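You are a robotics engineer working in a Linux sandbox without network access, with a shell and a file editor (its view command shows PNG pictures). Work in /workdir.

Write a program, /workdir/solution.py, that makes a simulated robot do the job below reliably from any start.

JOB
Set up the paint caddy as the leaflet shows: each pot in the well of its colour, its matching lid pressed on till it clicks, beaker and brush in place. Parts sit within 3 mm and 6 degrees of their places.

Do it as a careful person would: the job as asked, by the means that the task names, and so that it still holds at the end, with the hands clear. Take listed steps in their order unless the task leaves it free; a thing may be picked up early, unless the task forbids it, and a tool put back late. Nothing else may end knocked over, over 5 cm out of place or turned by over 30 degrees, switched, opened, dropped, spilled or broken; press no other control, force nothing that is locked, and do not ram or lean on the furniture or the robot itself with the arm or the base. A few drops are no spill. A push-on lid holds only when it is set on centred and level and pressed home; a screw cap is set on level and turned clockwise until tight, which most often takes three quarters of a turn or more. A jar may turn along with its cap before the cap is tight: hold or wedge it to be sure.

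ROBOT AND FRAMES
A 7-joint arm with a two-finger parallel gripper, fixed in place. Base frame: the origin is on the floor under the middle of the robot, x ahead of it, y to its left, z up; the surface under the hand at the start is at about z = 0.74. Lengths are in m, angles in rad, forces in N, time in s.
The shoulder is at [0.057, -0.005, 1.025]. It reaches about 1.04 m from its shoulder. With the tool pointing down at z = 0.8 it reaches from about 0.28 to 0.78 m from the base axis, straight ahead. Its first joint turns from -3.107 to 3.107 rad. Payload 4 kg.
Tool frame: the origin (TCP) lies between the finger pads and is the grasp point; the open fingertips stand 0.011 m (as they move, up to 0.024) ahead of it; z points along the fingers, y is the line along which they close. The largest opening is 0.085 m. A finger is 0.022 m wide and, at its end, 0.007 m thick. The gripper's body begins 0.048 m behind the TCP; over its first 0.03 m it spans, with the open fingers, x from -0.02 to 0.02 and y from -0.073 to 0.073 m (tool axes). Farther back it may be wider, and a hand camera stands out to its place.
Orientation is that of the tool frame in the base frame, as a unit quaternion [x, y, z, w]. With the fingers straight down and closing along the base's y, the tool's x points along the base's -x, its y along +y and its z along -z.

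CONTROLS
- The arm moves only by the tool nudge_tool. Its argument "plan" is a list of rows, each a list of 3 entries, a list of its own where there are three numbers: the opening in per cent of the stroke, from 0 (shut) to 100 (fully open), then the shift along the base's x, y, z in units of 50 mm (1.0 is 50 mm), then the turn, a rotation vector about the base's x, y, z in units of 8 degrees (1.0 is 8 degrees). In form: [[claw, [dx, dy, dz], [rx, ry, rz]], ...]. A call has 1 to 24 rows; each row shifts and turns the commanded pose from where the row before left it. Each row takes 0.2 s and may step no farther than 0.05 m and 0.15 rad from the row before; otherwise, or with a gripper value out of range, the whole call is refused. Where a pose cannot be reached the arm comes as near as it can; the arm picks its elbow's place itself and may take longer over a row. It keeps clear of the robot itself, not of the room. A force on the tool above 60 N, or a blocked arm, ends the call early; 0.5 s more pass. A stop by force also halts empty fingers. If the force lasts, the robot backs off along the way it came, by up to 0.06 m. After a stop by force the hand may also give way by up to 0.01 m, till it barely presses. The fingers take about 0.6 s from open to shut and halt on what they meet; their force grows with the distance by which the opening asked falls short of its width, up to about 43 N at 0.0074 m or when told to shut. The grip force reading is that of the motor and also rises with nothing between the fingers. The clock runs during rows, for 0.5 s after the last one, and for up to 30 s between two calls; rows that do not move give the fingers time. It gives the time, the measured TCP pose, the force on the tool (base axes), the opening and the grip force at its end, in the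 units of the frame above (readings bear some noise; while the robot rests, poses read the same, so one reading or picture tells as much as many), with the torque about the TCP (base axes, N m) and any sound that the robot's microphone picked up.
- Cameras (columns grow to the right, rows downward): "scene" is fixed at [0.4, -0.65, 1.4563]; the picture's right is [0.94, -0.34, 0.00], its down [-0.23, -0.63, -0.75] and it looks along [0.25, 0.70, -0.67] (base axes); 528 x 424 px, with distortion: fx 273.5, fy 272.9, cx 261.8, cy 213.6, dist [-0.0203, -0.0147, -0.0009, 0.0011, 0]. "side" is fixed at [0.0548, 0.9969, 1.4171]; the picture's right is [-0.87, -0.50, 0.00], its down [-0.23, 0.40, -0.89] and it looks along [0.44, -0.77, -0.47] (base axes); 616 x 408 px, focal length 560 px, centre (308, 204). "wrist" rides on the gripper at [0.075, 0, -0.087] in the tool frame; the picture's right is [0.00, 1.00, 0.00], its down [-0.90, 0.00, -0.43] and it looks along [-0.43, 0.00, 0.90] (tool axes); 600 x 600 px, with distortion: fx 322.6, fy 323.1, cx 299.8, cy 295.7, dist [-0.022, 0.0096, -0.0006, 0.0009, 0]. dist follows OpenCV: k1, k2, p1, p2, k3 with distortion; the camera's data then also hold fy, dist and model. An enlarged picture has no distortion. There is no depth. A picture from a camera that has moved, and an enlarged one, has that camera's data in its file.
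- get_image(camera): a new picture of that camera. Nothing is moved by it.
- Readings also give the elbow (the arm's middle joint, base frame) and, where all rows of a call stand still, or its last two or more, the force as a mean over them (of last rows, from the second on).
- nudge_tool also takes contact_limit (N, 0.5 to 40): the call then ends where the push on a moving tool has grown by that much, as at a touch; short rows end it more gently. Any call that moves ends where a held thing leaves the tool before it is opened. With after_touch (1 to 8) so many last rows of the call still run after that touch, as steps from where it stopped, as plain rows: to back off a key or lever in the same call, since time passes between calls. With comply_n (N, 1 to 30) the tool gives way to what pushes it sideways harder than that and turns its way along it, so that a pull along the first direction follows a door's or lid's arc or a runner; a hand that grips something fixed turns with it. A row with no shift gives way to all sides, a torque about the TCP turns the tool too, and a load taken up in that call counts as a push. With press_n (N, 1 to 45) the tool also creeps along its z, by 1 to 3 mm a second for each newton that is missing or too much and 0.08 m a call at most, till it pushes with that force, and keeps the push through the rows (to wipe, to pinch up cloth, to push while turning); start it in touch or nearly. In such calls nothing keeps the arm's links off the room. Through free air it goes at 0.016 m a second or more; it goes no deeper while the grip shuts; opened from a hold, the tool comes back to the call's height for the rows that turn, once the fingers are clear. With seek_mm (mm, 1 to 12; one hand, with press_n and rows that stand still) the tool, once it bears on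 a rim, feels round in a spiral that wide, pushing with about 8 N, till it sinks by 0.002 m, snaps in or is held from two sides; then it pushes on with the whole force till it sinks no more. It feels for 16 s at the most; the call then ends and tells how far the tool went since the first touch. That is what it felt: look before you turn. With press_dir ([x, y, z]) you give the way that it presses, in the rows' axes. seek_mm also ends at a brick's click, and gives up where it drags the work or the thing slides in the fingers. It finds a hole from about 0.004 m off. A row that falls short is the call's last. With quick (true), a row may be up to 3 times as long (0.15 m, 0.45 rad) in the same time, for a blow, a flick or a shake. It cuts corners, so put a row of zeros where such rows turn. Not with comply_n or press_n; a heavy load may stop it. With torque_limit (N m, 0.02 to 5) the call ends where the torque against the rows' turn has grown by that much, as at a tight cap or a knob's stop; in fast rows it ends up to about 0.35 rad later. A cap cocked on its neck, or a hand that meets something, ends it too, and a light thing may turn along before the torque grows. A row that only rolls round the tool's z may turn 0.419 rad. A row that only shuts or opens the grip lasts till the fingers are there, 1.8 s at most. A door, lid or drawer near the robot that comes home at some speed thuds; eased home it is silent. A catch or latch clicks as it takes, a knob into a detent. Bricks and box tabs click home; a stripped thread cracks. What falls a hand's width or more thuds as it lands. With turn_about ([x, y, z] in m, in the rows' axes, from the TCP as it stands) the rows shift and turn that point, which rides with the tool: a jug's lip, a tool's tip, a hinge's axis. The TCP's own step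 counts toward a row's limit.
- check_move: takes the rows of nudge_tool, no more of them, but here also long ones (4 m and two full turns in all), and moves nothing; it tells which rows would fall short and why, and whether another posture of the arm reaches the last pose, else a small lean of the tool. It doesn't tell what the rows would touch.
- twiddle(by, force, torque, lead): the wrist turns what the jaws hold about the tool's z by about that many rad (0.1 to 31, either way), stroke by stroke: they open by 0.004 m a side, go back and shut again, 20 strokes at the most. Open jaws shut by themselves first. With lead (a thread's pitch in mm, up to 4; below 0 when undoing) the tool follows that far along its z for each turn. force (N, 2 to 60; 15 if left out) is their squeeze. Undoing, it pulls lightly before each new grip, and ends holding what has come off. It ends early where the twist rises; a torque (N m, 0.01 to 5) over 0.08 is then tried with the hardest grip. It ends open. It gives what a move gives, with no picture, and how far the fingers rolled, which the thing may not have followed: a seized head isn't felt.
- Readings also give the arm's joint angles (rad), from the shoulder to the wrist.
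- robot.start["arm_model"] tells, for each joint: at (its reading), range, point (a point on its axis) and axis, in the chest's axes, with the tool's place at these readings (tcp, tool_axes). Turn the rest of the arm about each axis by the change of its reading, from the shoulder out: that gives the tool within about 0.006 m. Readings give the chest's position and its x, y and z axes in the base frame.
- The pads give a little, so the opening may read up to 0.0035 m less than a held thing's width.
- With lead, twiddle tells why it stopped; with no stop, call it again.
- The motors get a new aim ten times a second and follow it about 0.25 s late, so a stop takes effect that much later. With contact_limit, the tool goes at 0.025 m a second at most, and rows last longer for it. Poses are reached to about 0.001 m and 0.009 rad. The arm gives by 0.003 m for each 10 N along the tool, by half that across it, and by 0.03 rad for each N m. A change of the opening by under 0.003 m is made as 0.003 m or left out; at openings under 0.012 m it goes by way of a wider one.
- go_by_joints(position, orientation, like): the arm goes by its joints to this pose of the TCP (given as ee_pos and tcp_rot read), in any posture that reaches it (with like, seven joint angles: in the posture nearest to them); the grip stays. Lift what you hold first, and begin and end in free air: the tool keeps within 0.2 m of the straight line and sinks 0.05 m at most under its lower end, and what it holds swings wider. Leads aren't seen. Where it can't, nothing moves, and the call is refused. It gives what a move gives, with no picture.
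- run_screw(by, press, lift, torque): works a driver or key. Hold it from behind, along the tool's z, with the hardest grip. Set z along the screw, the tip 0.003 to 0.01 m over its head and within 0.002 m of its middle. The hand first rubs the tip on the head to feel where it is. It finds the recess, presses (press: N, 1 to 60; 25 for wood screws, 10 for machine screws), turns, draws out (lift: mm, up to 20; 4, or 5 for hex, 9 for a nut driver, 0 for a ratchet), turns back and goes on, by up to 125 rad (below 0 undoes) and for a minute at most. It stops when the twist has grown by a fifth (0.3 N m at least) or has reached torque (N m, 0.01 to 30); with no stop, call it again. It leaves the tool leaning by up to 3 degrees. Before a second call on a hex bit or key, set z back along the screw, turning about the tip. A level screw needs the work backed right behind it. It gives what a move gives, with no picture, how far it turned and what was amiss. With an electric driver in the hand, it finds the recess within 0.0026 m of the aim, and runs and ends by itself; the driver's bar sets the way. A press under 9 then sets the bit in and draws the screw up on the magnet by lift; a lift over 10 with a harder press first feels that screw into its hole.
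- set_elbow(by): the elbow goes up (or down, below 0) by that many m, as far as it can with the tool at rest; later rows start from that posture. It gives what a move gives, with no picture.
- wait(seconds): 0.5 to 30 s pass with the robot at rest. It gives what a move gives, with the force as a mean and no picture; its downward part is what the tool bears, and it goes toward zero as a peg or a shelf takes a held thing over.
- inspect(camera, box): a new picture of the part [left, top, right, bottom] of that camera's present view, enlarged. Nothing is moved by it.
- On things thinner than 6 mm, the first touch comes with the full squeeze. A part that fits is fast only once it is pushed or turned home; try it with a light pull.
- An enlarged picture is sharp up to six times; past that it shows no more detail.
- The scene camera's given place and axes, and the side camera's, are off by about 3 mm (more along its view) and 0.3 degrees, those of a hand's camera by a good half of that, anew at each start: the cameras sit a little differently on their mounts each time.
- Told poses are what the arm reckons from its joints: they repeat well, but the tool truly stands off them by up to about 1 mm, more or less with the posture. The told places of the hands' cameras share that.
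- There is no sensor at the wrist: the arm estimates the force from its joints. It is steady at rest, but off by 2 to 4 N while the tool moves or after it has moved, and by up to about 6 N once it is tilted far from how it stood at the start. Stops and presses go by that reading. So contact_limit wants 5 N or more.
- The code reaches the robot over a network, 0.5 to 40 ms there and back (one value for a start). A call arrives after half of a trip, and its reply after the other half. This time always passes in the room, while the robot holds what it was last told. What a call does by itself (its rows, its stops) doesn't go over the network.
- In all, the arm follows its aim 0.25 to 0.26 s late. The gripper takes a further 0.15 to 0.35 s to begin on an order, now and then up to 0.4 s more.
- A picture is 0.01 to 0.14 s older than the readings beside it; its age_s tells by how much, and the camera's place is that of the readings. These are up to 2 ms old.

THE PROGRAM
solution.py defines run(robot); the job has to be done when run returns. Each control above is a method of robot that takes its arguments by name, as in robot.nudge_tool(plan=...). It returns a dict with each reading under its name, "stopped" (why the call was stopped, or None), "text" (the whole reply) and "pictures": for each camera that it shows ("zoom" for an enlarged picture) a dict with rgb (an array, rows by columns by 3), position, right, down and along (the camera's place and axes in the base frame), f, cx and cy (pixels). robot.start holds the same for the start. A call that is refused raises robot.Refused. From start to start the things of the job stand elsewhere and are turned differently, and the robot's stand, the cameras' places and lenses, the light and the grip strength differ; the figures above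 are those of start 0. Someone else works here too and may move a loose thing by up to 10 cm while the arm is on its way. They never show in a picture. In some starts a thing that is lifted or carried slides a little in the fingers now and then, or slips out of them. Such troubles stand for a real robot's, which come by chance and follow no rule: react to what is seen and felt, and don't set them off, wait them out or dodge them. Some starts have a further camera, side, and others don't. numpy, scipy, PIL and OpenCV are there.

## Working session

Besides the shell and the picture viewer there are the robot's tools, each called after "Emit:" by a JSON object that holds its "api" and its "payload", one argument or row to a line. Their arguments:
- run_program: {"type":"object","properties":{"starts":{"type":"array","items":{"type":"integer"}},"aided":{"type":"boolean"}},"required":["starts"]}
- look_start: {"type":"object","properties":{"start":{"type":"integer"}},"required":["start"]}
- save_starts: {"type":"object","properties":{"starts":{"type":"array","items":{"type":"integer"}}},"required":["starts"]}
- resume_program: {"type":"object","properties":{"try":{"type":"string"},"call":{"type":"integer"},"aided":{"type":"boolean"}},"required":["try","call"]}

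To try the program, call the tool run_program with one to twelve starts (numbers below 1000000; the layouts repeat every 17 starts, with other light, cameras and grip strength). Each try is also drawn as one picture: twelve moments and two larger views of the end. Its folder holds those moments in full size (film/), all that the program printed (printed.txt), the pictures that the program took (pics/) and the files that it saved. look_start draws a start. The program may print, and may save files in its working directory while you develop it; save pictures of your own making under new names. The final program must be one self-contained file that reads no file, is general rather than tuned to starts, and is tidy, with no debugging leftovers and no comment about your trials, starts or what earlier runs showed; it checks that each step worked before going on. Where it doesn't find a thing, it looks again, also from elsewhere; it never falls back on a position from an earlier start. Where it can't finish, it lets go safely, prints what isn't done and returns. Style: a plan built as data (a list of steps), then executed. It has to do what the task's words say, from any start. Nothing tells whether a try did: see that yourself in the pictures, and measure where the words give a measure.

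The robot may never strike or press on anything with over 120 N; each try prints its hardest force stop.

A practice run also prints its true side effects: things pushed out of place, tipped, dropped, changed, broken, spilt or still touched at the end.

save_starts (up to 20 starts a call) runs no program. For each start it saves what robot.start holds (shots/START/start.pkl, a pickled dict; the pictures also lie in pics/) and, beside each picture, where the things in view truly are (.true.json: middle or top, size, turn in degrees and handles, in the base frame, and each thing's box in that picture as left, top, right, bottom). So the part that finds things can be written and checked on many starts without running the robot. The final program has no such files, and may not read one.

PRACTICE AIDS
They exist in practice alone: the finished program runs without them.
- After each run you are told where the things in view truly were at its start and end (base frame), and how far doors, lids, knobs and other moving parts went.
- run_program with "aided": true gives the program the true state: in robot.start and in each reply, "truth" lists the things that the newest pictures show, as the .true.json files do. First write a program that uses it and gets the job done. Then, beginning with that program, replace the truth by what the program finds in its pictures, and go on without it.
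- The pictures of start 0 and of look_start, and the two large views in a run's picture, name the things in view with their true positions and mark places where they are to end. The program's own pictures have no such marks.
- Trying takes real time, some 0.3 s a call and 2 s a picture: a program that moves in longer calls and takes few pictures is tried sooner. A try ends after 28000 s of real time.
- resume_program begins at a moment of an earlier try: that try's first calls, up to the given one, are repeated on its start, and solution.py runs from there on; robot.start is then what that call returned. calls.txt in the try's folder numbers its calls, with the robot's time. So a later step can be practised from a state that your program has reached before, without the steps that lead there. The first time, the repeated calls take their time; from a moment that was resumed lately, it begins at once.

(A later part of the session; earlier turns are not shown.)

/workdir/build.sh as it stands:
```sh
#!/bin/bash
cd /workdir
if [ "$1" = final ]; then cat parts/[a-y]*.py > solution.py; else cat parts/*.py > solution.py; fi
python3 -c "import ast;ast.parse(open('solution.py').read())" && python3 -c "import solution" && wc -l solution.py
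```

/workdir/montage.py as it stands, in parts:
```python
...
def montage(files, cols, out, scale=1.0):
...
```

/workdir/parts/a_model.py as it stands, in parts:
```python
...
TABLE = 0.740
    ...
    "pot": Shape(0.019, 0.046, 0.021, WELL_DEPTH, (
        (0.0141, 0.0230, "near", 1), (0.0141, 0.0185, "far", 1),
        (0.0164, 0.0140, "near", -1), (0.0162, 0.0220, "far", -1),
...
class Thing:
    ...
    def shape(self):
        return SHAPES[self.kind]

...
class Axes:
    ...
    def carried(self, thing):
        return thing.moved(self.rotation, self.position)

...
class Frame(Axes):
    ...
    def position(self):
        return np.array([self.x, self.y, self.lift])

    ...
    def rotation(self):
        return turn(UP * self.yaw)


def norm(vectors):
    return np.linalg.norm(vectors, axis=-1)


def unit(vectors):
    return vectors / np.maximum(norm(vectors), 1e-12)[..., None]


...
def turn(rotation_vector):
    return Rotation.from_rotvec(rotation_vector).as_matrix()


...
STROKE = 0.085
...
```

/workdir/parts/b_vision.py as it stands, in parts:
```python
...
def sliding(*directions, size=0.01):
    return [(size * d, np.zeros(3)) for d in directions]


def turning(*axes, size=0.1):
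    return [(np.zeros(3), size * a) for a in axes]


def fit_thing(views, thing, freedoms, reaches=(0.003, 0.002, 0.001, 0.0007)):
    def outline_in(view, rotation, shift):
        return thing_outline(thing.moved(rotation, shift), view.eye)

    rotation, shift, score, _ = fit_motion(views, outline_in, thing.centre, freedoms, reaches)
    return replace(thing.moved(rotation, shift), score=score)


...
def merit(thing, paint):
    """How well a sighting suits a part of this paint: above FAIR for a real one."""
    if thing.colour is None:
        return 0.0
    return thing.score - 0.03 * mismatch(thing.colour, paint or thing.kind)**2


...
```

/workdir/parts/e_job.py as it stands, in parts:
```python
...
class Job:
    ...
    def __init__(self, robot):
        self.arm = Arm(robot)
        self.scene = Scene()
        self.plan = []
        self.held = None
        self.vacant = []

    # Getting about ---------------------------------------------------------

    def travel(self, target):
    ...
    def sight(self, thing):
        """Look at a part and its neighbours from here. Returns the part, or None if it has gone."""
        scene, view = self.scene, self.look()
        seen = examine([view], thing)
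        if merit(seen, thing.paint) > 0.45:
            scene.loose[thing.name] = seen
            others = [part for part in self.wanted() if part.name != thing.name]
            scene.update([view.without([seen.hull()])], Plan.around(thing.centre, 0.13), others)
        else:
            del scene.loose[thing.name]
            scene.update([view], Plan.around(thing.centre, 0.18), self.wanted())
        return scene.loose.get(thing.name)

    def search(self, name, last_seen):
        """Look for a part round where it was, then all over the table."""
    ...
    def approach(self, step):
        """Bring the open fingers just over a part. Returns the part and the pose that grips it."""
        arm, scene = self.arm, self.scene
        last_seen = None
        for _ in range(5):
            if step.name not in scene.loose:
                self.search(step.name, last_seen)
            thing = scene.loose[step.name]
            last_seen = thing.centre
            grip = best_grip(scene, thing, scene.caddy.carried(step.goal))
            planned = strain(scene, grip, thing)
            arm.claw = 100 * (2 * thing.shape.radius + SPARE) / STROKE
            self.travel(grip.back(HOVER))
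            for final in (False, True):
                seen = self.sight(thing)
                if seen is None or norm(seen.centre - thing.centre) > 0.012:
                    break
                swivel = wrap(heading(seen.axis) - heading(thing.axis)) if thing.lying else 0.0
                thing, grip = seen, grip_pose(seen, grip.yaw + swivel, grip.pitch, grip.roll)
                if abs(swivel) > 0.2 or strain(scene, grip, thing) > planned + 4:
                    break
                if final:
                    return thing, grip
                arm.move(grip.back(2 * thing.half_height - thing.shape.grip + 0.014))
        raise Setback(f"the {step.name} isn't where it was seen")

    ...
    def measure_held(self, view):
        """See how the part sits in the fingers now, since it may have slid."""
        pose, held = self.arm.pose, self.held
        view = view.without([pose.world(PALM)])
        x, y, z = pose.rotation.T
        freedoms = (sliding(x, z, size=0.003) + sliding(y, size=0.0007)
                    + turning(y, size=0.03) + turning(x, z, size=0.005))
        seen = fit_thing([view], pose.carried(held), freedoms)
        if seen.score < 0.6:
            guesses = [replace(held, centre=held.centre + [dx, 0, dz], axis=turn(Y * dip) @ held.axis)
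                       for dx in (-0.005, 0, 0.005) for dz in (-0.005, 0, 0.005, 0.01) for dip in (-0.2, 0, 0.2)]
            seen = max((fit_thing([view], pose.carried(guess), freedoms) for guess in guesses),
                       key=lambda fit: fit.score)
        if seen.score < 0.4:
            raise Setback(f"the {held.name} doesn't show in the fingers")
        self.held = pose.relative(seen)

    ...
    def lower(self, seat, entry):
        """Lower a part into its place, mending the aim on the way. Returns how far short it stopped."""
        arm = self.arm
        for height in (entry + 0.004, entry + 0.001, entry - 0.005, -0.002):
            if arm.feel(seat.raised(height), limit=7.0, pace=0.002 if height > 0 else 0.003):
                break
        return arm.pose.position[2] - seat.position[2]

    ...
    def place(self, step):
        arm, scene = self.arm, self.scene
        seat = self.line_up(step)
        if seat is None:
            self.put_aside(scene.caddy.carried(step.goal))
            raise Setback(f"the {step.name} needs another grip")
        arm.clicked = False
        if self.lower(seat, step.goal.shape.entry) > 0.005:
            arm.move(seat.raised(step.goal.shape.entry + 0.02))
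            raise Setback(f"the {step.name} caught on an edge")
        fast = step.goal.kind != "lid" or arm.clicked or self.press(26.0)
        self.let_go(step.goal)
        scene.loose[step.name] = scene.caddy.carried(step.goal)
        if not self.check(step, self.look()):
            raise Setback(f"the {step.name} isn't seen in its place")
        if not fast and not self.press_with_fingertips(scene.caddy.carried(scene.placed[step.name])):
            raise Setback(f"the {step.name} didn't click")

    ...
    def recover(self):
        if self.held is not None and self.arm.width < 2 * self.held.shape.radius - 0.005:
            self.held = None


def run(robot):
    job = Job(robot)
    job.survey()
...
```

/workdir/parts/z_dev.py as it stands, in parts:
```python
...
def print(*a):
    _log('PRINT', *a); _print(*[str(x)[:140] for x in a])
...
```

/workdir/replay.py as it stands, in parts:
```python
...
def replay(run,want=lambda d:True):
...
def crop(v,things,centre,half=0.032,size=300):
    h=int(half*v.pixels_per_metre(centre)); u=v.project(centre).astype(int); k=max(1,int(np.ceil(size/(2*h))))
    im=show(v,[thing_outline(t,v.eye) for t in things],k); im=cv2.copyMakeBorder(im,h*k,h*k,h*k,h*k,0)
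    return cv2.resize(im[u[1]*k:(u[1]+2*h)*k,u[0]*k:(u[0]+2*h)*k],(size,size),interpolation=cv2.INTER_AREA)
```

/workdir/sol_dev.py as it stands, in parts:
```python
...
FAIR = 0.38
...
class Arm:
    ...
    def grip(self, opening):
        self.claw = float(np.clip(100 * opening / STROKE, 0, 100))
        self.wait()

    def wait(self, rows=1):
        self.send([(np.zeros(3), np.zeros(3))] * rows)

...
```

View /workdir/v/a.png

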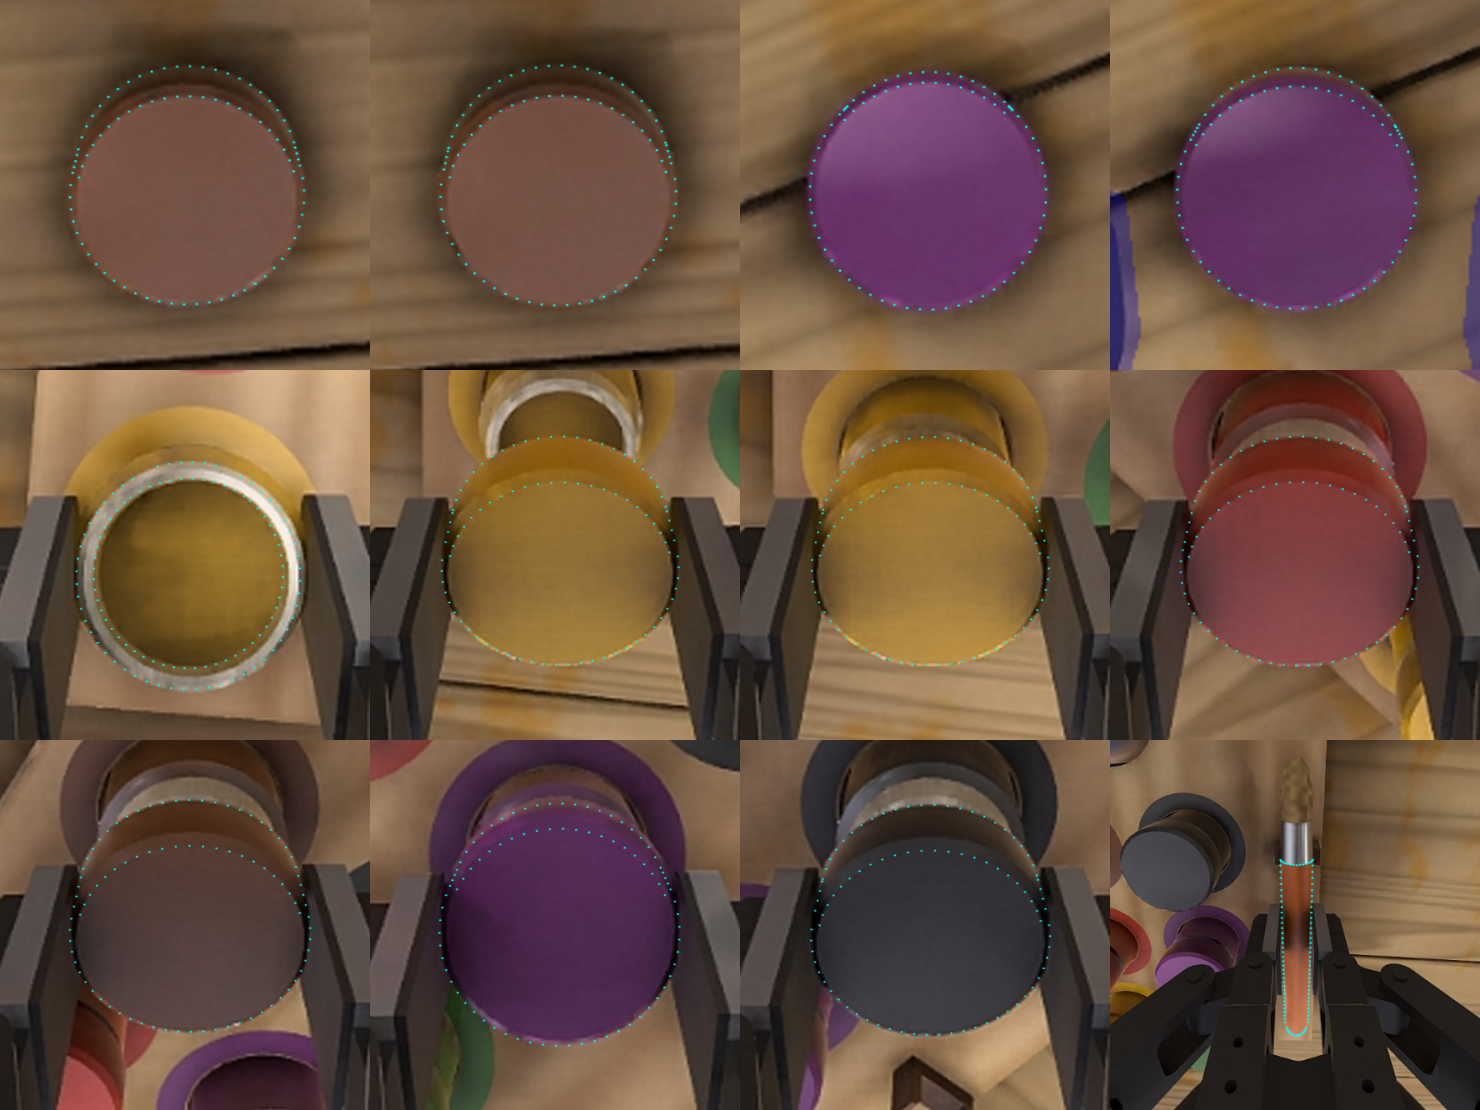

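```bash
cd /workdir; python3 - <<'E'
s=open('parts/a_model.py').read()
s=s.replace('(0.0141, 0.0230, "near", 1), (0.0141, 0.0185, "far", 1),','(0.0141, 0.0230, "all", 1), (0.0141, 0.0185, "far", 1),')
open('parts/a_model.py','w').write(s)
s=open('parts/e_job.py').read()
old=s[s.index("        x, y, z = pose.rotation.T\n"):s.index("        if seen.score < 0.4:")]
new='''        x, y, z = pose.rotation.T
        firm = sliding(x, size=0.001) + sliding(y, z, size=0.0003) + turning(y, size=0.005)
        free = sliding(x, z, size=0.003) + sliding(y, size=0.0003) + turning(y, size=0.04)
        seen = fit_thing([view], pose.carried(held), firm, (0.0015, 0.001, 0.0007, 0.0007))
        if seen.score < 0.72:
            guesses = [replace(held, centre=held.centre + [dx, 0, dz], axis=turn(Y * dip) @ held.axis)
                       for dx in (-0.004, 0, 0.004) for dz in (-0.004, 0, 0.004, 0.008) for dip in (-0.15, 0, 0.15)]
            slid = max((fit_thing([view], pose.carried(guess), free, (0.002, 0.001, 0.0007, 0.0007))
                        for guess in guesses), key=lambda fit: fit.score)
            if slid.score > seen.score + 0.13:
                seen = slid
'''
s=s.replace(old,new).replace("        if seen.score < 0.4:","        if seen.score < 0.35:")
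s=s.replace('''        self.vacant = []

''','''        self.vacant = []
        self.last_seen = None

''',1)
s=s.replace('''        last_seen = None
        for _ in range(5):
            if step.name not in scene.loose:
                self.search(step.name, last_seen)
            thing = scene.loose[step.name]
            last_seen = thing.centre
''','''        for _ in range(5):
            if step.name not in scene.loose:
                self.search(step.name, self.last_seen)
            thing = scene.loose[step.name]
            self.last_seen = thing.centre
''')
s=s.replace('''        for _ in range(5):
            try:''','''        self.last_seen = None
        for _ in range(3):
            try:''')
s=s.replace('''- 0.005:
            self.held = None
''','''- 0.005:
            self.held = None
            self.last_seen = np.array([*self.arm.pose.position[:2], TABLE])
            self.arm.grip(STROKE)
            self.arm.wait(5)
''')
s=s.replace("        if self.lower(seat, step.goal.shape.entry) > 0.005:","        if self.lower(seat, step.goal.shape.entry) > 0.006:")
s=s.replace("if merit(seen, thing.paint) > 0.45:","if merit(seen, thing.paint) > FAIR:")
open('parts/e_job.py','w').write(s)
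E
./build.sh
```

```text
1549 solution.py
```

Emit:
{"api": "run_program", "payload": {
  "starts": [1,2,3,4]
}}

```text
start 1: the program ran to its end; ended at 405 s after 330 calls; force stops 0; side effects: none; picture: runs/009_start1/film.png
truly, at the start (base frame, m): paint caddy middle [0.352, -0.318, 0.764], turned 130.0 degrees; turmeric paint pot middle [0.804, -0.193, 0.763], turned 90.0 degrees; paprika paint pot middle [0.625, -0.251, 0.763], turned 131.0 degrees; cinnamon paint pot middle [0.744, -0.143, 0.763], turned 39.0 degrees; spinach paint pot middle [0.755, -0.011, 0.763], turned 92.0 degrees; beetroot paint pot middle [0.713, -0.23, 0.763], turned 29.0 degrees; charcoal paint pot middle [0.687, -0.359, 0.763], turned 108.0 degrees; water beaker middle [0.182, -0.674, 0.771], turned 40.0 degrees; chubby paintbrush middle [0.445, -0.11, 0.747], turned -167.0 degrees; turmeric pot lid middle [0.226, -0.57, 0.747], turned -82.0 degrees; paprika pot lid middle [0.316, -0.558, 0.747], turned 16.0 degrees; cinnamon pot lid middle [0.615, -0.392, 0.747], turned 92.0 degrees; spinach pot lid middle [0.44, -0.562, 0.747], turned -55.0 degrees; beetroot pot lid middle [0.125, -0.42, 0.747], turned -145.0 degrees; charcoal pot lid middle [0.272, -0.482, 0.747], turned -60.0 degrees
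truly, at the end (base frame, m): paint caddy middle [0.352, -0.318, 0.764], turned 130.0 degrees; turmeric paint pot middle [0.377, -0.426, 0.777], turned 54.0 degrees; paprika paint pot middle [0.337, -0.376, 0.777], turned 101.0 degrees; cinnamon paint pot middle [0.294, -0.327, 0.777], turned -3.0 degrees; spinach paint pot middle [0.428, -0.384, 0.777], turned 91.0 degrees; beetroot paint pot middle [0.387, -0.334, 0.777], turned -43.0 degrees; charcoal paint pot middle [0.345, -0.285, 0.777], turned 49.0 degrees; water beaker middle [0.279, -0.256, 0.785], turned 72.0 degrees; chubby paintbrush middle [0.407, -0.271, 0.784], turned 129.0 degrees; turmeric pot lid middle [0.377, -0.426, 0.798], turned -18.0 degrees; paprika pot lid middle [0.337, -0.376, 0.798], turned 72.0 degrees; cinnamon pot lid middle [0.294, -0.327, 0.798], turned 120.0 degrees; spinach pot lid middle [0.428, -0.384, 0.798], turned -90.0 degrees; beetroot pot lid middle [0.387, -0.334, 0.798], turned -151.0 degrees; charcoal pot lid middle [0.345, -0.285, 0.798], turned -80.0 degrees
The caddy is set up.
calls 330 robot time 405 real 791

start 2: the program ran to its end; ended at 401 s after 325 calls; force stops 0; side effects: none; picture: runs/009_start2/film.png
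truly, at the start (base frame, m): paint caddy middle [0.434, -0.489, 0.764], turned 54.0 degrees; turmeric paint pot middle [0.633, -0.378, 0.763], turned 64.0 degrees; paprika paint pot middle [0.348, -0.356, 0.763], turned -21.0 degrees; cinnamon paint pot middle [0.643, -0.162, 0.763], turned -57.0 degrees; spinach paint pot middle [0.447, -0.157, 0.763], turned 130.0 degrees; beetroot paint pot middle [0.531, -0.129, 0.763], turned 46.0 degrees; charcoal paint pot middle [0.586, -0.231, 0.763], turned 31.0 degrees; water beaker middle [0.266, -0.423, 0.771], turned -38.0 degrees; chubby paintbrush middle [0.786, -0.11, 0.747], turned -147.0 degrees; turmeric pot lid middle [0.395, -0.301, 0.747], turned 120.0 degrees; paprika pot lid middle [0.292, -0.661, 0.747], turned -1.0 degrees; cinnamon pot lid middle [0.329, -0.729, 0.747], turned 72.0 degrees; spinach pot lid middle [0.081, -0.435, 0.747], turned -132.0 degrees; beetroot pot lid middle [0.075, -0.626, 0.747], turned 172.0 degrees; charcoal pot lid middle [0.194, -0.392, 0.747], turned 8.0 degrees
truly, at the end (base frame, m): paint caddy middle [0.434, -0.49, 0.764], turned 54.0 degrees; turmeric paint pot middle [0.336, -0.541, 0.777], turned 35.0 degrees; paprika paint pot middle [0.374, -0.489, 0.777], turned -57.0 degrees; cinnamon paint pot middle [0.41, -0.437, 0.777], turned -123.0 degrees; spinach paint pot middle [0.389, -0.58, 0.777], turned 91.0 degrees; beetroot paint pot middle [0.427, -0.527, 0.777], turned -25.0 degrees; charcoal paint pot middle [0.463, -0.475, 0.777], turned -25.0 degrees; water beaker middle [0.477, -0.403, 0.785], turned -77.0 degrees; chubby paintbrush middle [0.493, -0.532, 0.784], turned 54.0 degrees; turmeric pot lid middle [0.336, -0.541, 0.798], turned 84.0 degrees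; paprika pot lid middle [0.374, -0.489, 0.798], turned -17.0 degrees; cinnamon pot lid middle [0.41, -0.437, 0.798], turned 60.0 degrees; spinach pot lid middle [0.389, -0.58, 0.798], turned -120.0 degrees; beetroot pot lid middle [0.427, -0.527, 0.798], turned 174.0 degrees; charcoal pot lid middle [0.463, -0.475, 0.798], turned -16.0 degrees; leaflet middle [0.755, -0.562, 0.873], turned -149.0 degrees
Setback: the spinach pot caught on an edge
Setback: the arm was stopped in row 6: the held thing left the tool; the commanded pose is now the measured one
The caddy is set up.
calls 325 robot time 401 real 808

start 3: the program ran to its end; ended at 368 s after 306 calls; force stops 0; side effects: none; picture: runs/009_start3/film.png
truly, at the start (base frame, m): paint caddy middle [0.495, 0.053, 0.764], turned -168.0 degrees; turmeric paint pot middle [0.738, 0.435, 0.763], turned 58.0 degrees; paprika paint pot middle [0.695, 0.234, 0.763], turned 10.0 degrees; cinnamon paint pot middle [0.639, 0.438, 0.763], turned -106.0 degrees; spinach paint pot middle [0.491, 0.213, 0.763], turned 27.0 degrees; beetroot paint pot middle [0.526, 0.282, 0.763], turned -97.0 degrees; charcoal paint pot middle [0.731, 0.168, 0.763], turned 154.0 degrees; water beaker middle [0.74, -0.107, 0.771], turned 99.0 degrees; chubby paintbrush middle [0.412, 0.44, 0.747], turned -145.0 degrees; turmeric pot lid middle [0.747, -0.021, 0.747], turned 15.0 degrees; paprika pot lid middle [0.521, -0.281, 0.747], turned -135.0 degrees; cinnamon pot lid middle [0.689, 0.095, 0.747], turned 63.0 degrees; spinach pot lid middle [0.666, -0.117, 0.747], turned 58.0 degrees; beetroot pot lid middle [0.41, -0.099, 0.747], turned 89.0 degrees; charcoal pot lid middle [0.568, -0.127, 0.747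], turned -60.0 degrees
truly, at the end (base frame, m): paint caddy middle [0.495, 0.053, 0.764], turned -168.0 degrees; turmeric paint pot middle [0.603, 0.025, 0.777], turned 27.0 degrees; paprika paint pot middle [0.539, 0.011, 0.777], turned -10.0 degrees; cinnamon paint pot middle [0.476, -0.001, 0.777], turned -143.0 degrees; spinach paint pot middle [0.589, 0.089, 0.777], turned -35.0 degrees; beetroot paint pot middle [0.526, 0.076, 0.777], turned -164.0 degrees; charcoal paint pot middle [0.463, 0.062, 0.777], turned 104.0 degrees; water beaker middle [0.405, 0.017, 0.785], turned 107.0 degrees; chubby paintbrush middle [0.48, 0.124, 0.784], turned -168.0 degrees; turmeric pot lid middle [0.603, 0.025, 0.798], turned 19.0 degrees; paprika pot lid middle [0.539, 0.011, 0.798], turned -131.0 degrees; cinnamon pot lid middle [0.476, -0.001, 0.798], turned 23.0 degrees; spinach pot lid middle [0.589, 0.089, 0.798], turned 37.0 degrees; beetroot pot lid middle [0.526, 0.076, 0.798], turned -157.0 degrees; charcoal pot lid middle [0.463, 0.062, 0.798], turned -82.0 degrees; leaflet middle [0.895, 0.055, 0.873], turned -88.0 degrees
The caddy is set up.
calls 306 robot time 368 real 750

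start 4: the program ran to its end; ended at 388 s after 324 calls; force stops 0; side effects: none; picture: runs/009_start4/film.png
truly, at the start (base frame, m): paint caddy middle [0.572, 0.156, 0.764], turned -91.0 degrees; turmeric paint pot middle [0.51, 0.391, 0.763], turned -162.0 degrees; paprika paint pot middle [0.761, 0.418, 0.763], turned -31.0 degrees; cinnamon paint pot middle [0.616, 0.355, 0.763], turned 109.0 degrees; spinach paint pot middle [0.456, 0.524, 0.763], turned -172.0 degrees; beetroot paint pot middle [0.308, 0.314, 0.763], turned 17.0 degrees; charcoal paint pot middle [0.683, 0.364, 0.763], turned -26.0 degrees; water beaker middle [0.746, 0.236, 0.771], turned 161.0 degrees; chubby paintbrush middle [0.699, 0.575, 0.747], turned 22.0 degrees; turmeric pot lid middle [0.54, -0.137, 0.747], turned 40.0 degrees; paprika pot lid middle [0.725, 0.074, 0.747], turned -152.0 degrees; cinnamon pot lid middle [0.672, -0.109, 0.747], turned -179.0 degrees; spinach pot lid middle [0.727, -0.25, 0.747], turned 114.0 degrees; beetroot pot lid middle [0.423, 0.005, 0.747], turned 32.0 degrees; charcoal pot lid middle [0.433, -0.075, 0.747], turned 140.0 degrees
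truly, at the end (base frame, m): paint caddy middle [0.572, 0.156, 0.764], turned -91.0 degrees; turmeric paint pot middle [0.624, 0.253, 0.777], turned 140.0 degrees; paprika paint pot middle [0.623, 0.191, 0.777], turned -13.0 degrees; cinnamon paint pot middle [0.621, 0.127, 0.777], turned 119.0 degrees; spinach paint pot middle [0.558, 0.256, 0.777], turned 163.0 degrees; beetroot paint pot middle [0.557, 0.192, 0.777], turned 17.0 degrees; charcoal paint pot middle [0.556, 0.128, 0.777], turned -12.0 degrees; water beaker middle [0.587, 0.061, 0.785], turned 119.0 degrees; chubby paintbrush middle [0.5, 0.159, 0.784], turned -92.0 degrees; turmeric pot lid middle [0.624, 0.253, 0.798], turned 94.0 degrees; paprika pot lid middle [0.623, 0.191, 0.798], turned -111.0 degrees; cinnamon pot lid middle [0.621, 0.127, 0.798], turned -126.0 degrees; spinach pot lid middle [0.558, 0.256, 0.798], turned 177.0 degrees; beetroot pot lid middle [0.557, 0.192, 0.798], turned 82.0 degrees; charcoal pot lid middle [0.556, 0.128, 0.798], turned -165.0 degrees
Setback: the arm was stopped in row 6: the held thing left the tool; the commanded pose is now the measured one
The caddy is set up.
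calls 324 robot time 388 real 775
```

```bash
cd /workdir
cat > summ.py <<'E'
import re,sys,numpy as np
vec=lambda s:np.array([float(x) for x in s.split()])
for run in sys.argv[1:]:
    L=open(run+'/log.txt').read().split('\n'); print('##',run)
    S={k:[] for k in ('sight','held','caddy','check','short','F','mv')}; step=''; h0=None; ev=[]; Q=[]
    for l in L:
        n=l[1:4].strip()
        if m:=re.search(r'STEP (.*)',l): step=m.group(1)
        elif m:=re.search(r'sight .*merit (\S+)',l): S['sight'].append((float(m.group(1)),n))
        elif m:=re.search(r'\] (held0|held ) .*c \[(.*?)\] ax \[(.*?)\] sc (\S+)',l):
            h=(vec(m.group(2)),vec(m.group(3)))
            if m.group(1)=='held0': h0=h
            else:
                S['held'].append((float(m.group(4)),n)); d=h[0]-h0[0]; a=np.linalg.norm(h[1]-h0[1])
                if np.linalg.norm(d)>1.5 or a>2: ev.append(f'{n} {step} slid {np.round(d,1)} {a:.0f}deg sc {m.group(4)}')
        elif m:=re.search(r'caddy (\w+) .*sc (\S+)',l):
            S['caddy'].append((float(m.group(2)),n))
            if m.group(1)!='True': ev.append(f'{n} caddy lost')
        elif m:=re.search(r'check (\w+) .*',l):
            k=re.search(r'\[(.*?)\]\), (\S+)\)',l)
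            if m.group(1)=='True': S['check'].append((float(k.group(2)),n)); S['mv'].append((-round(np.linalg.norm(vec(k.group(1).replace(',',' '))),1),n))
            else: ev.append(f'{n} {step} check failed')
        elif m:=re.search(r'lower short (\S+)',l): S['short'].append(m.group(1))
        elif m:=re.search(r' F \[(.*?)\].* q \[(.*?)\]',l):
            S['F'].append((-round(np.linalg.norm(vec(m.group(1)))),n)); Q.append(vec(m.group(2)))
            if 'STOP' in l and 'changed by as much' not in l: ev.append(f'{n} {step} '+l[l.index('STOP'):][:60])
            if re.search(r'\] (thud|crack|\w*knock)',l[l.index(' q '):]): ev.append(f'{n} {step} heard '+l[l.index(' q '):].split(']')[1][:20])
        elif re.search('PRINT|SEARCH|ASIDE|REFUSED|press False|sight None|Traceback',l): ev.append(f'{n} {step}: '+l[13:90])
    print('  lows:',{k:sorted(S[k])[:2] for k in ('sight','held','caddy','check','mv','F')}.__repr__().replace("'",'').replace('np.float64',''))
    Q=np.array(Q[2:]); print('  short',' '.join(S['short']),'| q',Q.min(0),Q.max(0))
    for e in ev: print('   ',e)
E
python3 summ.py runs/009_start*
```

```text
## runs/009_start1Traceback (most recent call last):
  File "/workdir/summ.py", line 21, in <module>
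    if m.group(1)=='True': S['check'].append((float(k.group(2)),n)); S['mv'].append((-round(np.linalg.norm(vec(k.group(1).replace(',',' '))),1),n))
                                                                                                           ~~~^^^^^^^^^^^^^^^^^^^^^^^^^^^^^
  File "/workdir/summ.py", line 2, in <lambda>
    vec=lambda s:np.array([float(x) for x in s.split()])
                           ~~~~~^^^
ValueError: could not convert string to float: '73.9]'
```

```bash
cd /workdir; sed -i "s/k=re.search(r'\\\\\[(.\*?)\\\\\]\\\\), (\\\\S+)\\\\)',l)/k=re.search(r'array\\\\(\\\\[(.*?)\\\\]\\\\), (\\\\S+)\\\\)',l)/" summ.py; grep -n "k=re" summ.py; python3 summ.py runs/009_start*
```

```text
20:            k=re.search(r'array\(\[(.*?)\]\), (\S+)\)',l)
## runs/009_start1
  lows: {sight: [(0.56, 182), (0.57, 159)], held: [(0.61, 322), (0.64, 164)], caddy: [(0.74, 90), (0.87, 225)], check: [(0.5, 225), (0.54, 260)], mv: [((-1.6), 260), ((-1.2), 201)], F: [(-21, 267), (-20, 174)]}
  short -1.2 -0.3 0.1 -0.5 -0.2 -0.7 2.1 1.5 1.1 1.4 1.7 1.3 0.1 0.3 | q [-1.3  0.2 -0.8  0.7 -0.3 -0.1 -1.5] [0.7 1.2 0.5 2.3 0.3 1.4 1.5]
    222 spinach lid: press False
    257 beetroot lid: press False
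    320 brush slid [ 0.  -0.1 -1.9] 2deg sc 0.68
    330 brush: PRINT The caddy is set up.
## runs/009_start2
  lows: {sight: [(0.47, 188), (0.58, 209)], held: [(0.54, 147), (0.56, 317)], caddy: [(0.77, 218), (0.79, 232)], check: [(0.58, 286), (0.62, 207)], mv: [((-1.1), 102), ((-1.1), 286)], F: [(-24, 227), (-22, 180)]}
  short -0.0 -0.1 -0.1 13.6 -0.5 -0.5 -0.4 1.1 1.3 2.1 1.2 5.9 0.9 0.1 2.1 | q [-1.5  0.2 -0.8  0.5 -0.2  0.1 -1.4] [0.7 1.2 0.6 2.  0.3 1.6 1.3]
    90 spinach pot: PRINT Setback: the spinach pot caught on an edge
    195 cinnamon lid slid [ 0.4  0.  -0.6] 9deg sc 0.81
    240 beetroot lid STOP stopped in row 6: the held thing left the tool; the com
    240 beetroot lid: PRINT Setback: the arm was stopped in row 6: the held thing left the tool; th
    242 beetroot lid: SEARCH beetroot lid [ 0.2 -0.6  0.7]
    315 brush slid [1.9 0.5 1.3] 8deg sc 0.67
    325 brush: PRINT The caddy is set up.
## runs/009_start3
  lows: {sight: [(0.44, 184), (0.46, 182)], held: [(0.48, 234), (0.54, 166)], caddy: [(0.81, 225), (0.82, 92)], check: [(0.57, 180), (0.58, 225)], mv: [((-0.9), 202), ((-0.9), 269)], F: [(-22, 176), (-21, 221)]}
  short -0.1 -0.4 -0.3 -0.4 -0.5 -0.5 1.6 3.1 1.6 1.1 1.3 1.7 -0.2 -0.0 | q [-0.6  0.2 -0.2  0.8 -1.1 -0.1 -1. ] [ 1.2  1.1  1.1  2.3 -0.1  1.3  1.8]
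    278 beaker slid [-2.  -0.2  0.2] 0deg sc 0.72
    306 brush: PRINT The caddy is set up.
## runs/009_start4
  lows: {sight: [(0.52, 200), (0.53, 198)], held: [(0.6, 182), (0.61, 205)], caddy: [(0.8, 173), (0.81, 158)], check: [(0.62, 241), (0.67, 196)], mv: [((-1.3), 323), ((-1.1), 173)], F: [(-20, 168), (-19, 192)]}
  short -0.2 -0.6 -0.6 -0.1 -0.0 -0.5 1.4 1.0 1.0 1.2 1.5 1.5 0.0 -1.4 | q [-0.6  0.2 -0.1  0.5 -0.8  0.3 -1.7] [ 1.3  1.3  1.3  2.2 -0.1  1.7  1.7]
    28 turmeric pot STOP stopped in row 6: the held thing left the tool; the com
    28 turmeric pot: PRINT Setback: the arm was stopped in row 6: the held thing left the tool; th
    30 turmeric pot: SEARCH turmeric pot [0.6 0.3 0.7]
    39 turmeric pot: sight None
    39 turmeric pot: SEARCH turmeric pot [0.5 0.3 0.8]
    314 brush slid [-2.5  0.2  7.4] 0deg sc 0.78
    324 brush: PRINT The caddy is set up.
```

```bash
cd /workdir; cat > lg.sh <<'E'
#!/bin/bash
# lg.sh RUN from to
awk -v a=$2 -v b=$3 '{n=substr($0,2,3)+0; if (substr($0,1,1)=="[" && n>=a && n<=b) print}' runs/$1/log.txt | sed -e 's/ q \[[^]]*\]//' -e 's/^\[ *\([0-9]*\) *[0-9.]*\]/\1/' -e 's/STOP stopped in row [0-9]*: the force on the tool changed.*/TOUCH/' | tr -s ' ' | cut -c1-130
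E
chmod +x lg.sh; echo S2; ./lg.sh 009_start2 84 101; ./lg.sh 009_start2 238 250 | grep -v "^24[789]"; echo S4; ./lg.sh 009_start4 26 48; echo S1; ./lg.sh 009_start1 215 236
```

```text
S2
84 nudge 2 p [ 388.8 -578.3 823.7] F [-0.6 0.3 -1.1] w 37.5 g 29 
85 held0 spinach pot c [-0.4 0.2 21.4] ax [ 0.2 0. -57.3] sc 0.76 merit 0.59
85 held spinach pot c [-0.4 0.2 21.3] ax [ 0.3 0. -57.3] sc 0.82 merit 0.65
85 caddy True [ 433.6 -489.3 0.2] yaw 53.80 sc 0.97
85 seat [ 388.4 -578.7 798.5] tw -0 pi 0.3 ro 0.0 reach 59
86 nudge 2 G p [ 388.3 -579.2 820.1] F [-0.8 -0.9 -0.1] w 37.5 g 29 
87 nudge 2 G p [ 388.8 -578.1 818.2] F [-0.1 -0.5 0.4] w 37.5 g 29 
88 nudge 4 G p [ 388.7 -579.5 813.2] F [0.1 1.4 2.5] w 37.5 g 29 
89 nudge 6 G p [ 388.1 -579.1 812.1] F [-0.2 0.2 0.2] w 37.5 g 29 TOUCH
89 lower short 13.6
90 nudge 1 p [ 389. -579. 837.7] F [-0.3 1.1 0.2] w 37.5 g 29 
90 PRINT Setback: the spinach pot caught on an edge
91 nudge 1 p [ 388.6 -579. 861.2] F [ 0.3 0.4 -0.9] w 37.5 g 30 
92 nudge 1 p [ 388.1 -578.6 862.8] F [0.3 0.1 0. ] w 37.5 g 29 
93 held0 spinach pot c [-0.4 0.2 21.3] ax [ 0.3 0. -57.3] sc 0.82 merit 0.65
93 held spinach pot c [-0.4 0.2 21.4] ax [ 0.3 0. -57.3] sc 0.78 merit 0.60
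93 caddy True [ 433.9 -489.1 0.3] yaw 53.91 sc 0.97
94 nudge 2 p [ 389.2 -579.6 824.2] F [-0.1 0.3 0.7] w 37.5 g 28 
95 held0 spinach pot c [-0.4 0.2 21.4] ax [ 0.3 0. -57.3] sc 0.78 merit 0.60
95 held spinach pot c [-0.4 0.2 21.3] ax [ 0.4 0. -57.3] sc 0.79 merit 0.62
95 caddy True [ 433.7 -489.2 0.3] yaw 53.85 sc 0.95
95 seat [ 388.6 -578.7 798.7] tw -0 pi 0.4 ro 0.0 reach 59
96 nudge 2 G p [ 388.9 -577.9 822.1] F [ 0.7 0. -0.5] w 37.5 g 29 
97 nudge 3 G p [ 388.1 -578.6 816.3] F [ 0.4 0.7 -0.1] w 37.5 g 29 
98 nudge 3 G p [ 388.6 -578.9 812.6] F [ 0.8 0.4 -0.3] w 37.5 g 29 
99 nudge 6 G p [ 388.9 -579.5 798.2] F [-0.4 1.9 4.9] w 37.5 g 29 
99 lower short -0.5
100 nudge 1 p [ 388.7 -579.6 796.1] F [-0.6 1.1 1.5] w 48.7 g 0 
101 nudge 3 p [ 389.3 -579. 880.3] F [0. 1. 0.4] w 48.7 g 0 
238 nudge 1 p [ 73.7 -624.8 763.7] F [0.3 0.2 2.1] w 39.2 g 29 
239 nudge 3 p [ 74. -625.6 845.6] F [0.5 1.9 0.7] w 39.2 g 30 
240 nudge 13 p [ 206.3 -613.3 848.5] F [0.8 1.3 1.4] w 28.3 g 0 STOP stopped in row 6: the held thing left the tool; the commanded
240 PRINT Setback: the arm was stopped in row 6: the held thing left the tool; the commanded pose is now the measured one
241 nudge 1 p [ 206.6 -613.4 848.3] F [-0.4 1.2 0.5] w 85.1 g 0 
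242 nudge 5 p [ 206.7 -613.4 848.3] F [-0.3 1.2 0.5] w 85.1 g 0 
242 SEARCH beetroot lid [ 0.2 -0.6 0.7]
243 nudge 4 p [ 195. -567.4 942.3] F [-0.2 1. -0.4] w 85.1 g 0 
244 best_grip [ 140.2 -619. 764.6] tw 0 pi 0.0 ro 0.0 reach 103 strain 6.6
245 nudge 5 p [ 140.1 -619.7 849.5] F [-0.1 1.9 -0.2] w 53.2 g 0 
246 sight beetroot lid c [ 140.1 -619. 746.8] ax [ 0. 0. 57.3] sc 0.70 merit 0.70
250 nudge 1 p [ 139.6 -619.1 764.8] F [-0.5 0.3 1.4] w 39.2 g 29 
S4
26 nudge 1 p [510. 391.2 783.3] F [-0.1 -0.5 -0.4] w 38.1 g 39 
27 nudge 3 p [509.5 391.3 861.9] F [-1.3 -0.4 -1.5] w 38.1 g 39 
28 nudge 7 p [605.1 283.5 861.3] F [ 1.2 -1. -1. ] w 15.2 g 2 STOP stopped in row 6: the held thing left the tool; the commanded p
28 PRINT Setback: the arm was stopped in row 6: the held thing left the tool; the commanded pose is now the measured one
29 nudge 1 p [605.3 283.2 860.9] F [-0.4 -0.2 -1. ] w 85.1 g 0 
30 nudge 5 p [605.3 283.2 860.9] F [-0.4 -0.1 -1. ] w 85.1 g 0 
30 SEARCH turmeric pot [0.6 0.3 0.7]
31 nudge 4 p [564.4 263.1 943.2] F [-0.8 -0.2 -0.4] w 85.1 g 0 
32 best_grip [573.1 338.9 783.8] tw 0 pi 0.0 ro 0.0 reach 101 strain 0.2
33 nudge 4 p [572.9 338.5 868.5] F [ 0.7 -0.2 -0.7] w 51.9 g 0 
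34 sight turmeric pot c [573.4 338.2 763. ] ax [ 0. 0. 57.3] sc 0.79 merit 0.76
35 nudge 2 p [574. 338.2 822.3] F [-0.2 -0.2 -0.7] w 51.9 g 0 
36 sight turmeric pot c [542.6 335.7 763. ] ax [ 0. 0. 57.3] sc 0.81 merit 0.74
36 best_grip [542.6 335.7 783.8] tw 30 pi 0.0 ro 0.0 reach 128 strain 0.1
37 nudge 1 p [573.8 338. 829.4] F [-0.9 -1.1 -0.9] w 51.9 g 0 
38 nudge 6 p [542.6 335.4 868.8] F [ 0.7 -0.2 -1.7] w 51.9 g 0 
39 sight None
39 SEARCH turmeric pot [0.5 0.3 0.8]
40 nudge 6 p [504.8 309.9 965.7] F [0.9 0.8 0.3] w 51.9 g 0 
41 best_grip [475. 330.6 783.8] tw 30 pi 0.0 ro 0.0 reach 185 strain 0.1
42 nudge 7 p [475.2 330.2 868.7] F [ 0.4 -0.1 -0.8] w 51.9 g 0 
43 sight turmeric pot c [475.2 330.7 763. ] ax [ 0. 0. 57.3] sc 0.89 merit 0.85
44 nudge 2 p [475.3 330.9 823.5] F [ 0.6 -1.2 -0.1] w 51.9 g 0 
45 sight turmeric pot c [475.6 330.4 763. ] ax [ 0. 0. 57.3] sc 0.89 merit 0.76
45 grip [475.6 330.4 783.8] tw 30 pi 0.0 ro 0.0 reach 184
46 nudge 8 G p [474.9 329.8 782.9] F [ 1. -0.2 0.3] w 51.9 g 0 
47 nudge 1 p [474.9 329.7 782.9] F [1. 0.1 0.3] w 38.1 g 39 
48 nudge 3 p [475.3 330.2 860.7] F [-0.9 -1.4 -2.4] w 38.1 g 39 
S1
215 nudge 4 G p [ 428.6 -383.1 819.2] F [-1. -1. -1.] w 40.0 g 28 
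216 nudge 2 G p [ 428.9 -383.9 817.4] F [-1.2 0.2 3.9] w 40.0 g 27 
216 lower short 1.4
217 nudge 1 p [ 429. -384.1 817.3] F [-2.6 1.6 9.5] w 40.0 g 28 
218 nudge 1 p [ 428.9 -384.1 817.2] F [-2.5 1.8 14.1] w 40.0 g 28 
219 nudge 1 p [ 428.9 -384.5 815.5] F [-3.1 2.7 16.2] w 40.0 g 28 
220 nudge 1 p [ 429.1 -384.7 811.9] F [-1.4 1.5 16. ] w 40.0 g 28 
221 nudge 1 p [ 429. -384.9 809.1] F [-1.3 -1.4 17.5] w 40.0 g 28 
222 nudge 2 p [ 429.1 -383.7 809.4] F [ 1.8 -3. 5. ] w 40.0 g 28 
222 press False
223 nudge 1 p [ 428.8 -383.7 809.5] F [ 1.2 -0.9 0. ] w 50.7 g 0 
224 nudge 3 p [ 428.8 -381.4 891.9] F [-0.7 0.9 -2.2] w 50.7 g 0 
225 caddy True [ 352.3 -318. -0.1] yaw 129.61 sc 0.87
225 check True spinach lid (array([ 0. , -1.1, -0. ]), 0.5)
226 nudge 1 p [ 428.6 -381.1 891.7] F [-0.8 1. -2.4] w 0.0 g 20 
227 nudge 2 p [ 428.8 -383.2 844.2] F [-0.6 -2. -0.1] w 0.0 g 21 
228 nudge 10 G p [ 428.8 -383.5 830.4] F [-2.3 -0.9 0.1] w 0.0 g 18 TOUCH
229 nudge 1 p [ 429.1 -383.7 830.3] F [-2.6 -0.2 4.3] w 0.0 g 18 
230 nudge 1 p [ 429.1 -383.8 830.1] F [-2. -0.1 9.2] w 0.0 g 18 
231 nudge 1 p [ 429.2 -384.2 829.8] F [-1.9 1.2 15. ] w 0.0 g 18 
232 nudge 1 p [ 428.9 -383.9 828.8] F [-3.1 2.2 18.8] w 0.0 g 18 snap 
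233 nudge 2 p [ 427.7 -382.5 829.4] F [-1.1 -1.5 2.3] w 0.0 g 18 
233 press True
234 nudge 3 p [ 428.8 -382.5 912.9] F [ 0.2 -0.3 -1. ] w 0.0 g 20 
235 nudge 1 p [ 428.5 -382.4 912.9] F [-1.3 0.6 -1.7] w 85.1 g 0 
235 === STEP beetroot lid
235 best_grip [ 126.3 -420.5 764.6] tw 0 pi 0.0 ro 0.0 reach 169 strain 6.6
236 nudge 12 p [ 126.2 -420.9 850. ] F [ 0.9 -1.1 -1.8] w 53.2 g 0 
```

```bash
cd /workdir; ./lg.sh 009_start2 251 263 | cut -c1-110; cat > t11.py <<'E'
from replay import *
ims=[]
def grab(run,ns,half=0.034):
    R=replay(run,lambda d:d['n'] in ns); log=open(run+'/log.txt').read()
    for n in ns:
        r=R[n]; m=re.search(r'\[ *%d +[0-9.]+\] held  .*? c \[(.*?)\] ax \[(.*?)\]'%n,log)
        t=r.pose.carried(replace(r.held,centre=vec(m.group(1))/1000,axis=unit(vec(m.group(2)))))
        ims.append(crop(r.view,[t],t.centre,size=370,half=half if t.kind!='brush' else 0.085))
grab('runs/009_start2',(253,255,195,147,315,317)); grab('runs/009_start4',(314,)); grab('runs/009_start3',(234,))
montage(ims,4,'v/a.png')
E
python3 t11.py
```

```text
251 nudge 3 p [ 139.3 -618.3 846. ] F [-1.2 1.3 0.1] w 39.2 g 29 
252 nudge 11 p [ 427. -528. 856.1] F [0. 1.1 0.8] w 39.2 g 29 
253 held0 beetroot lid c [-0. -0. 18.] ax [ -0.1 0. -57.3] sc 0.81 merit 0.78
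253 held beetroot lid c [-0.3 0.3 17.8] ax [ -0.1 0. -57.3] sc 0.70 merit 0.67
253 caddy True [ 433.6 -488.8 0.2] yaw 53.83 sc 0.93
254 nudge 1 p [ 427.2 -527.4 832. ] F [-0.2 0.9 -0.1] w 39.2 g 30 
255 held0 beetroot lid c [-0.3 0.3 17.8] ax [ -0.1 0. -57.3] sc 0.70 merit 0.67
255 held beetroot lid c [-0.4 0.3 17.8] ax [ -0. 0. -57.3] sc 0.70 merit 0.68
255 caddy True [ 433.8 -489.2 0.4] yaw 53.84 sc 0.90
255 seat [ 427. -527.6 816.5] tw -30 pi -0.0 ro 0.0 reach 77
256 nudge 2 G p [ 426.3 -527.3 828.8] F [-0.4 0.7 0.8] w 39.2 g 29 
257 nudge 2 G p [ 427.1 -528. 825.9] F [ 0.3 -0.1 1.1] w 39.2 g 29 
258 nudge 3 G p [ 427.4 -528.2 823.7] F [-0.6 0.9 5.1] w 39.2 g 29 
259 nudge 4 G p [ 426.9 -527.4 822.4] F [ 0.1 0.7 -0.5] w 39.2 g 29 snap TOUCH
259 lower short 5.9
260 nudge 1 p [ 427.2 -527.8 822.8] F [-0.1 0.7 0.1] w 50.4 g 0 
261 nudge 3 p [ 427.8 -527.9 907.9] F [ 0.1 1.4 -0.3] w 50.4 g 0 
262 caddy True [ 433.4 -489.2 0.2] yaw 53.82 sc 0.90
262 check True beetroot lid (array([ 0.4, -0.6, 0. ]), 0.66)
262 === STEP charcoal lid
262 best_grip [ 194.4 -391.8 764.6] tw 15 pi 0.0 ro 0.0 reach 158 strain 6.6
263 nudge 10 p [ 193.4 -391. 849.4] F [0.8 0.8 0.7] w 53.2 g 0 
```

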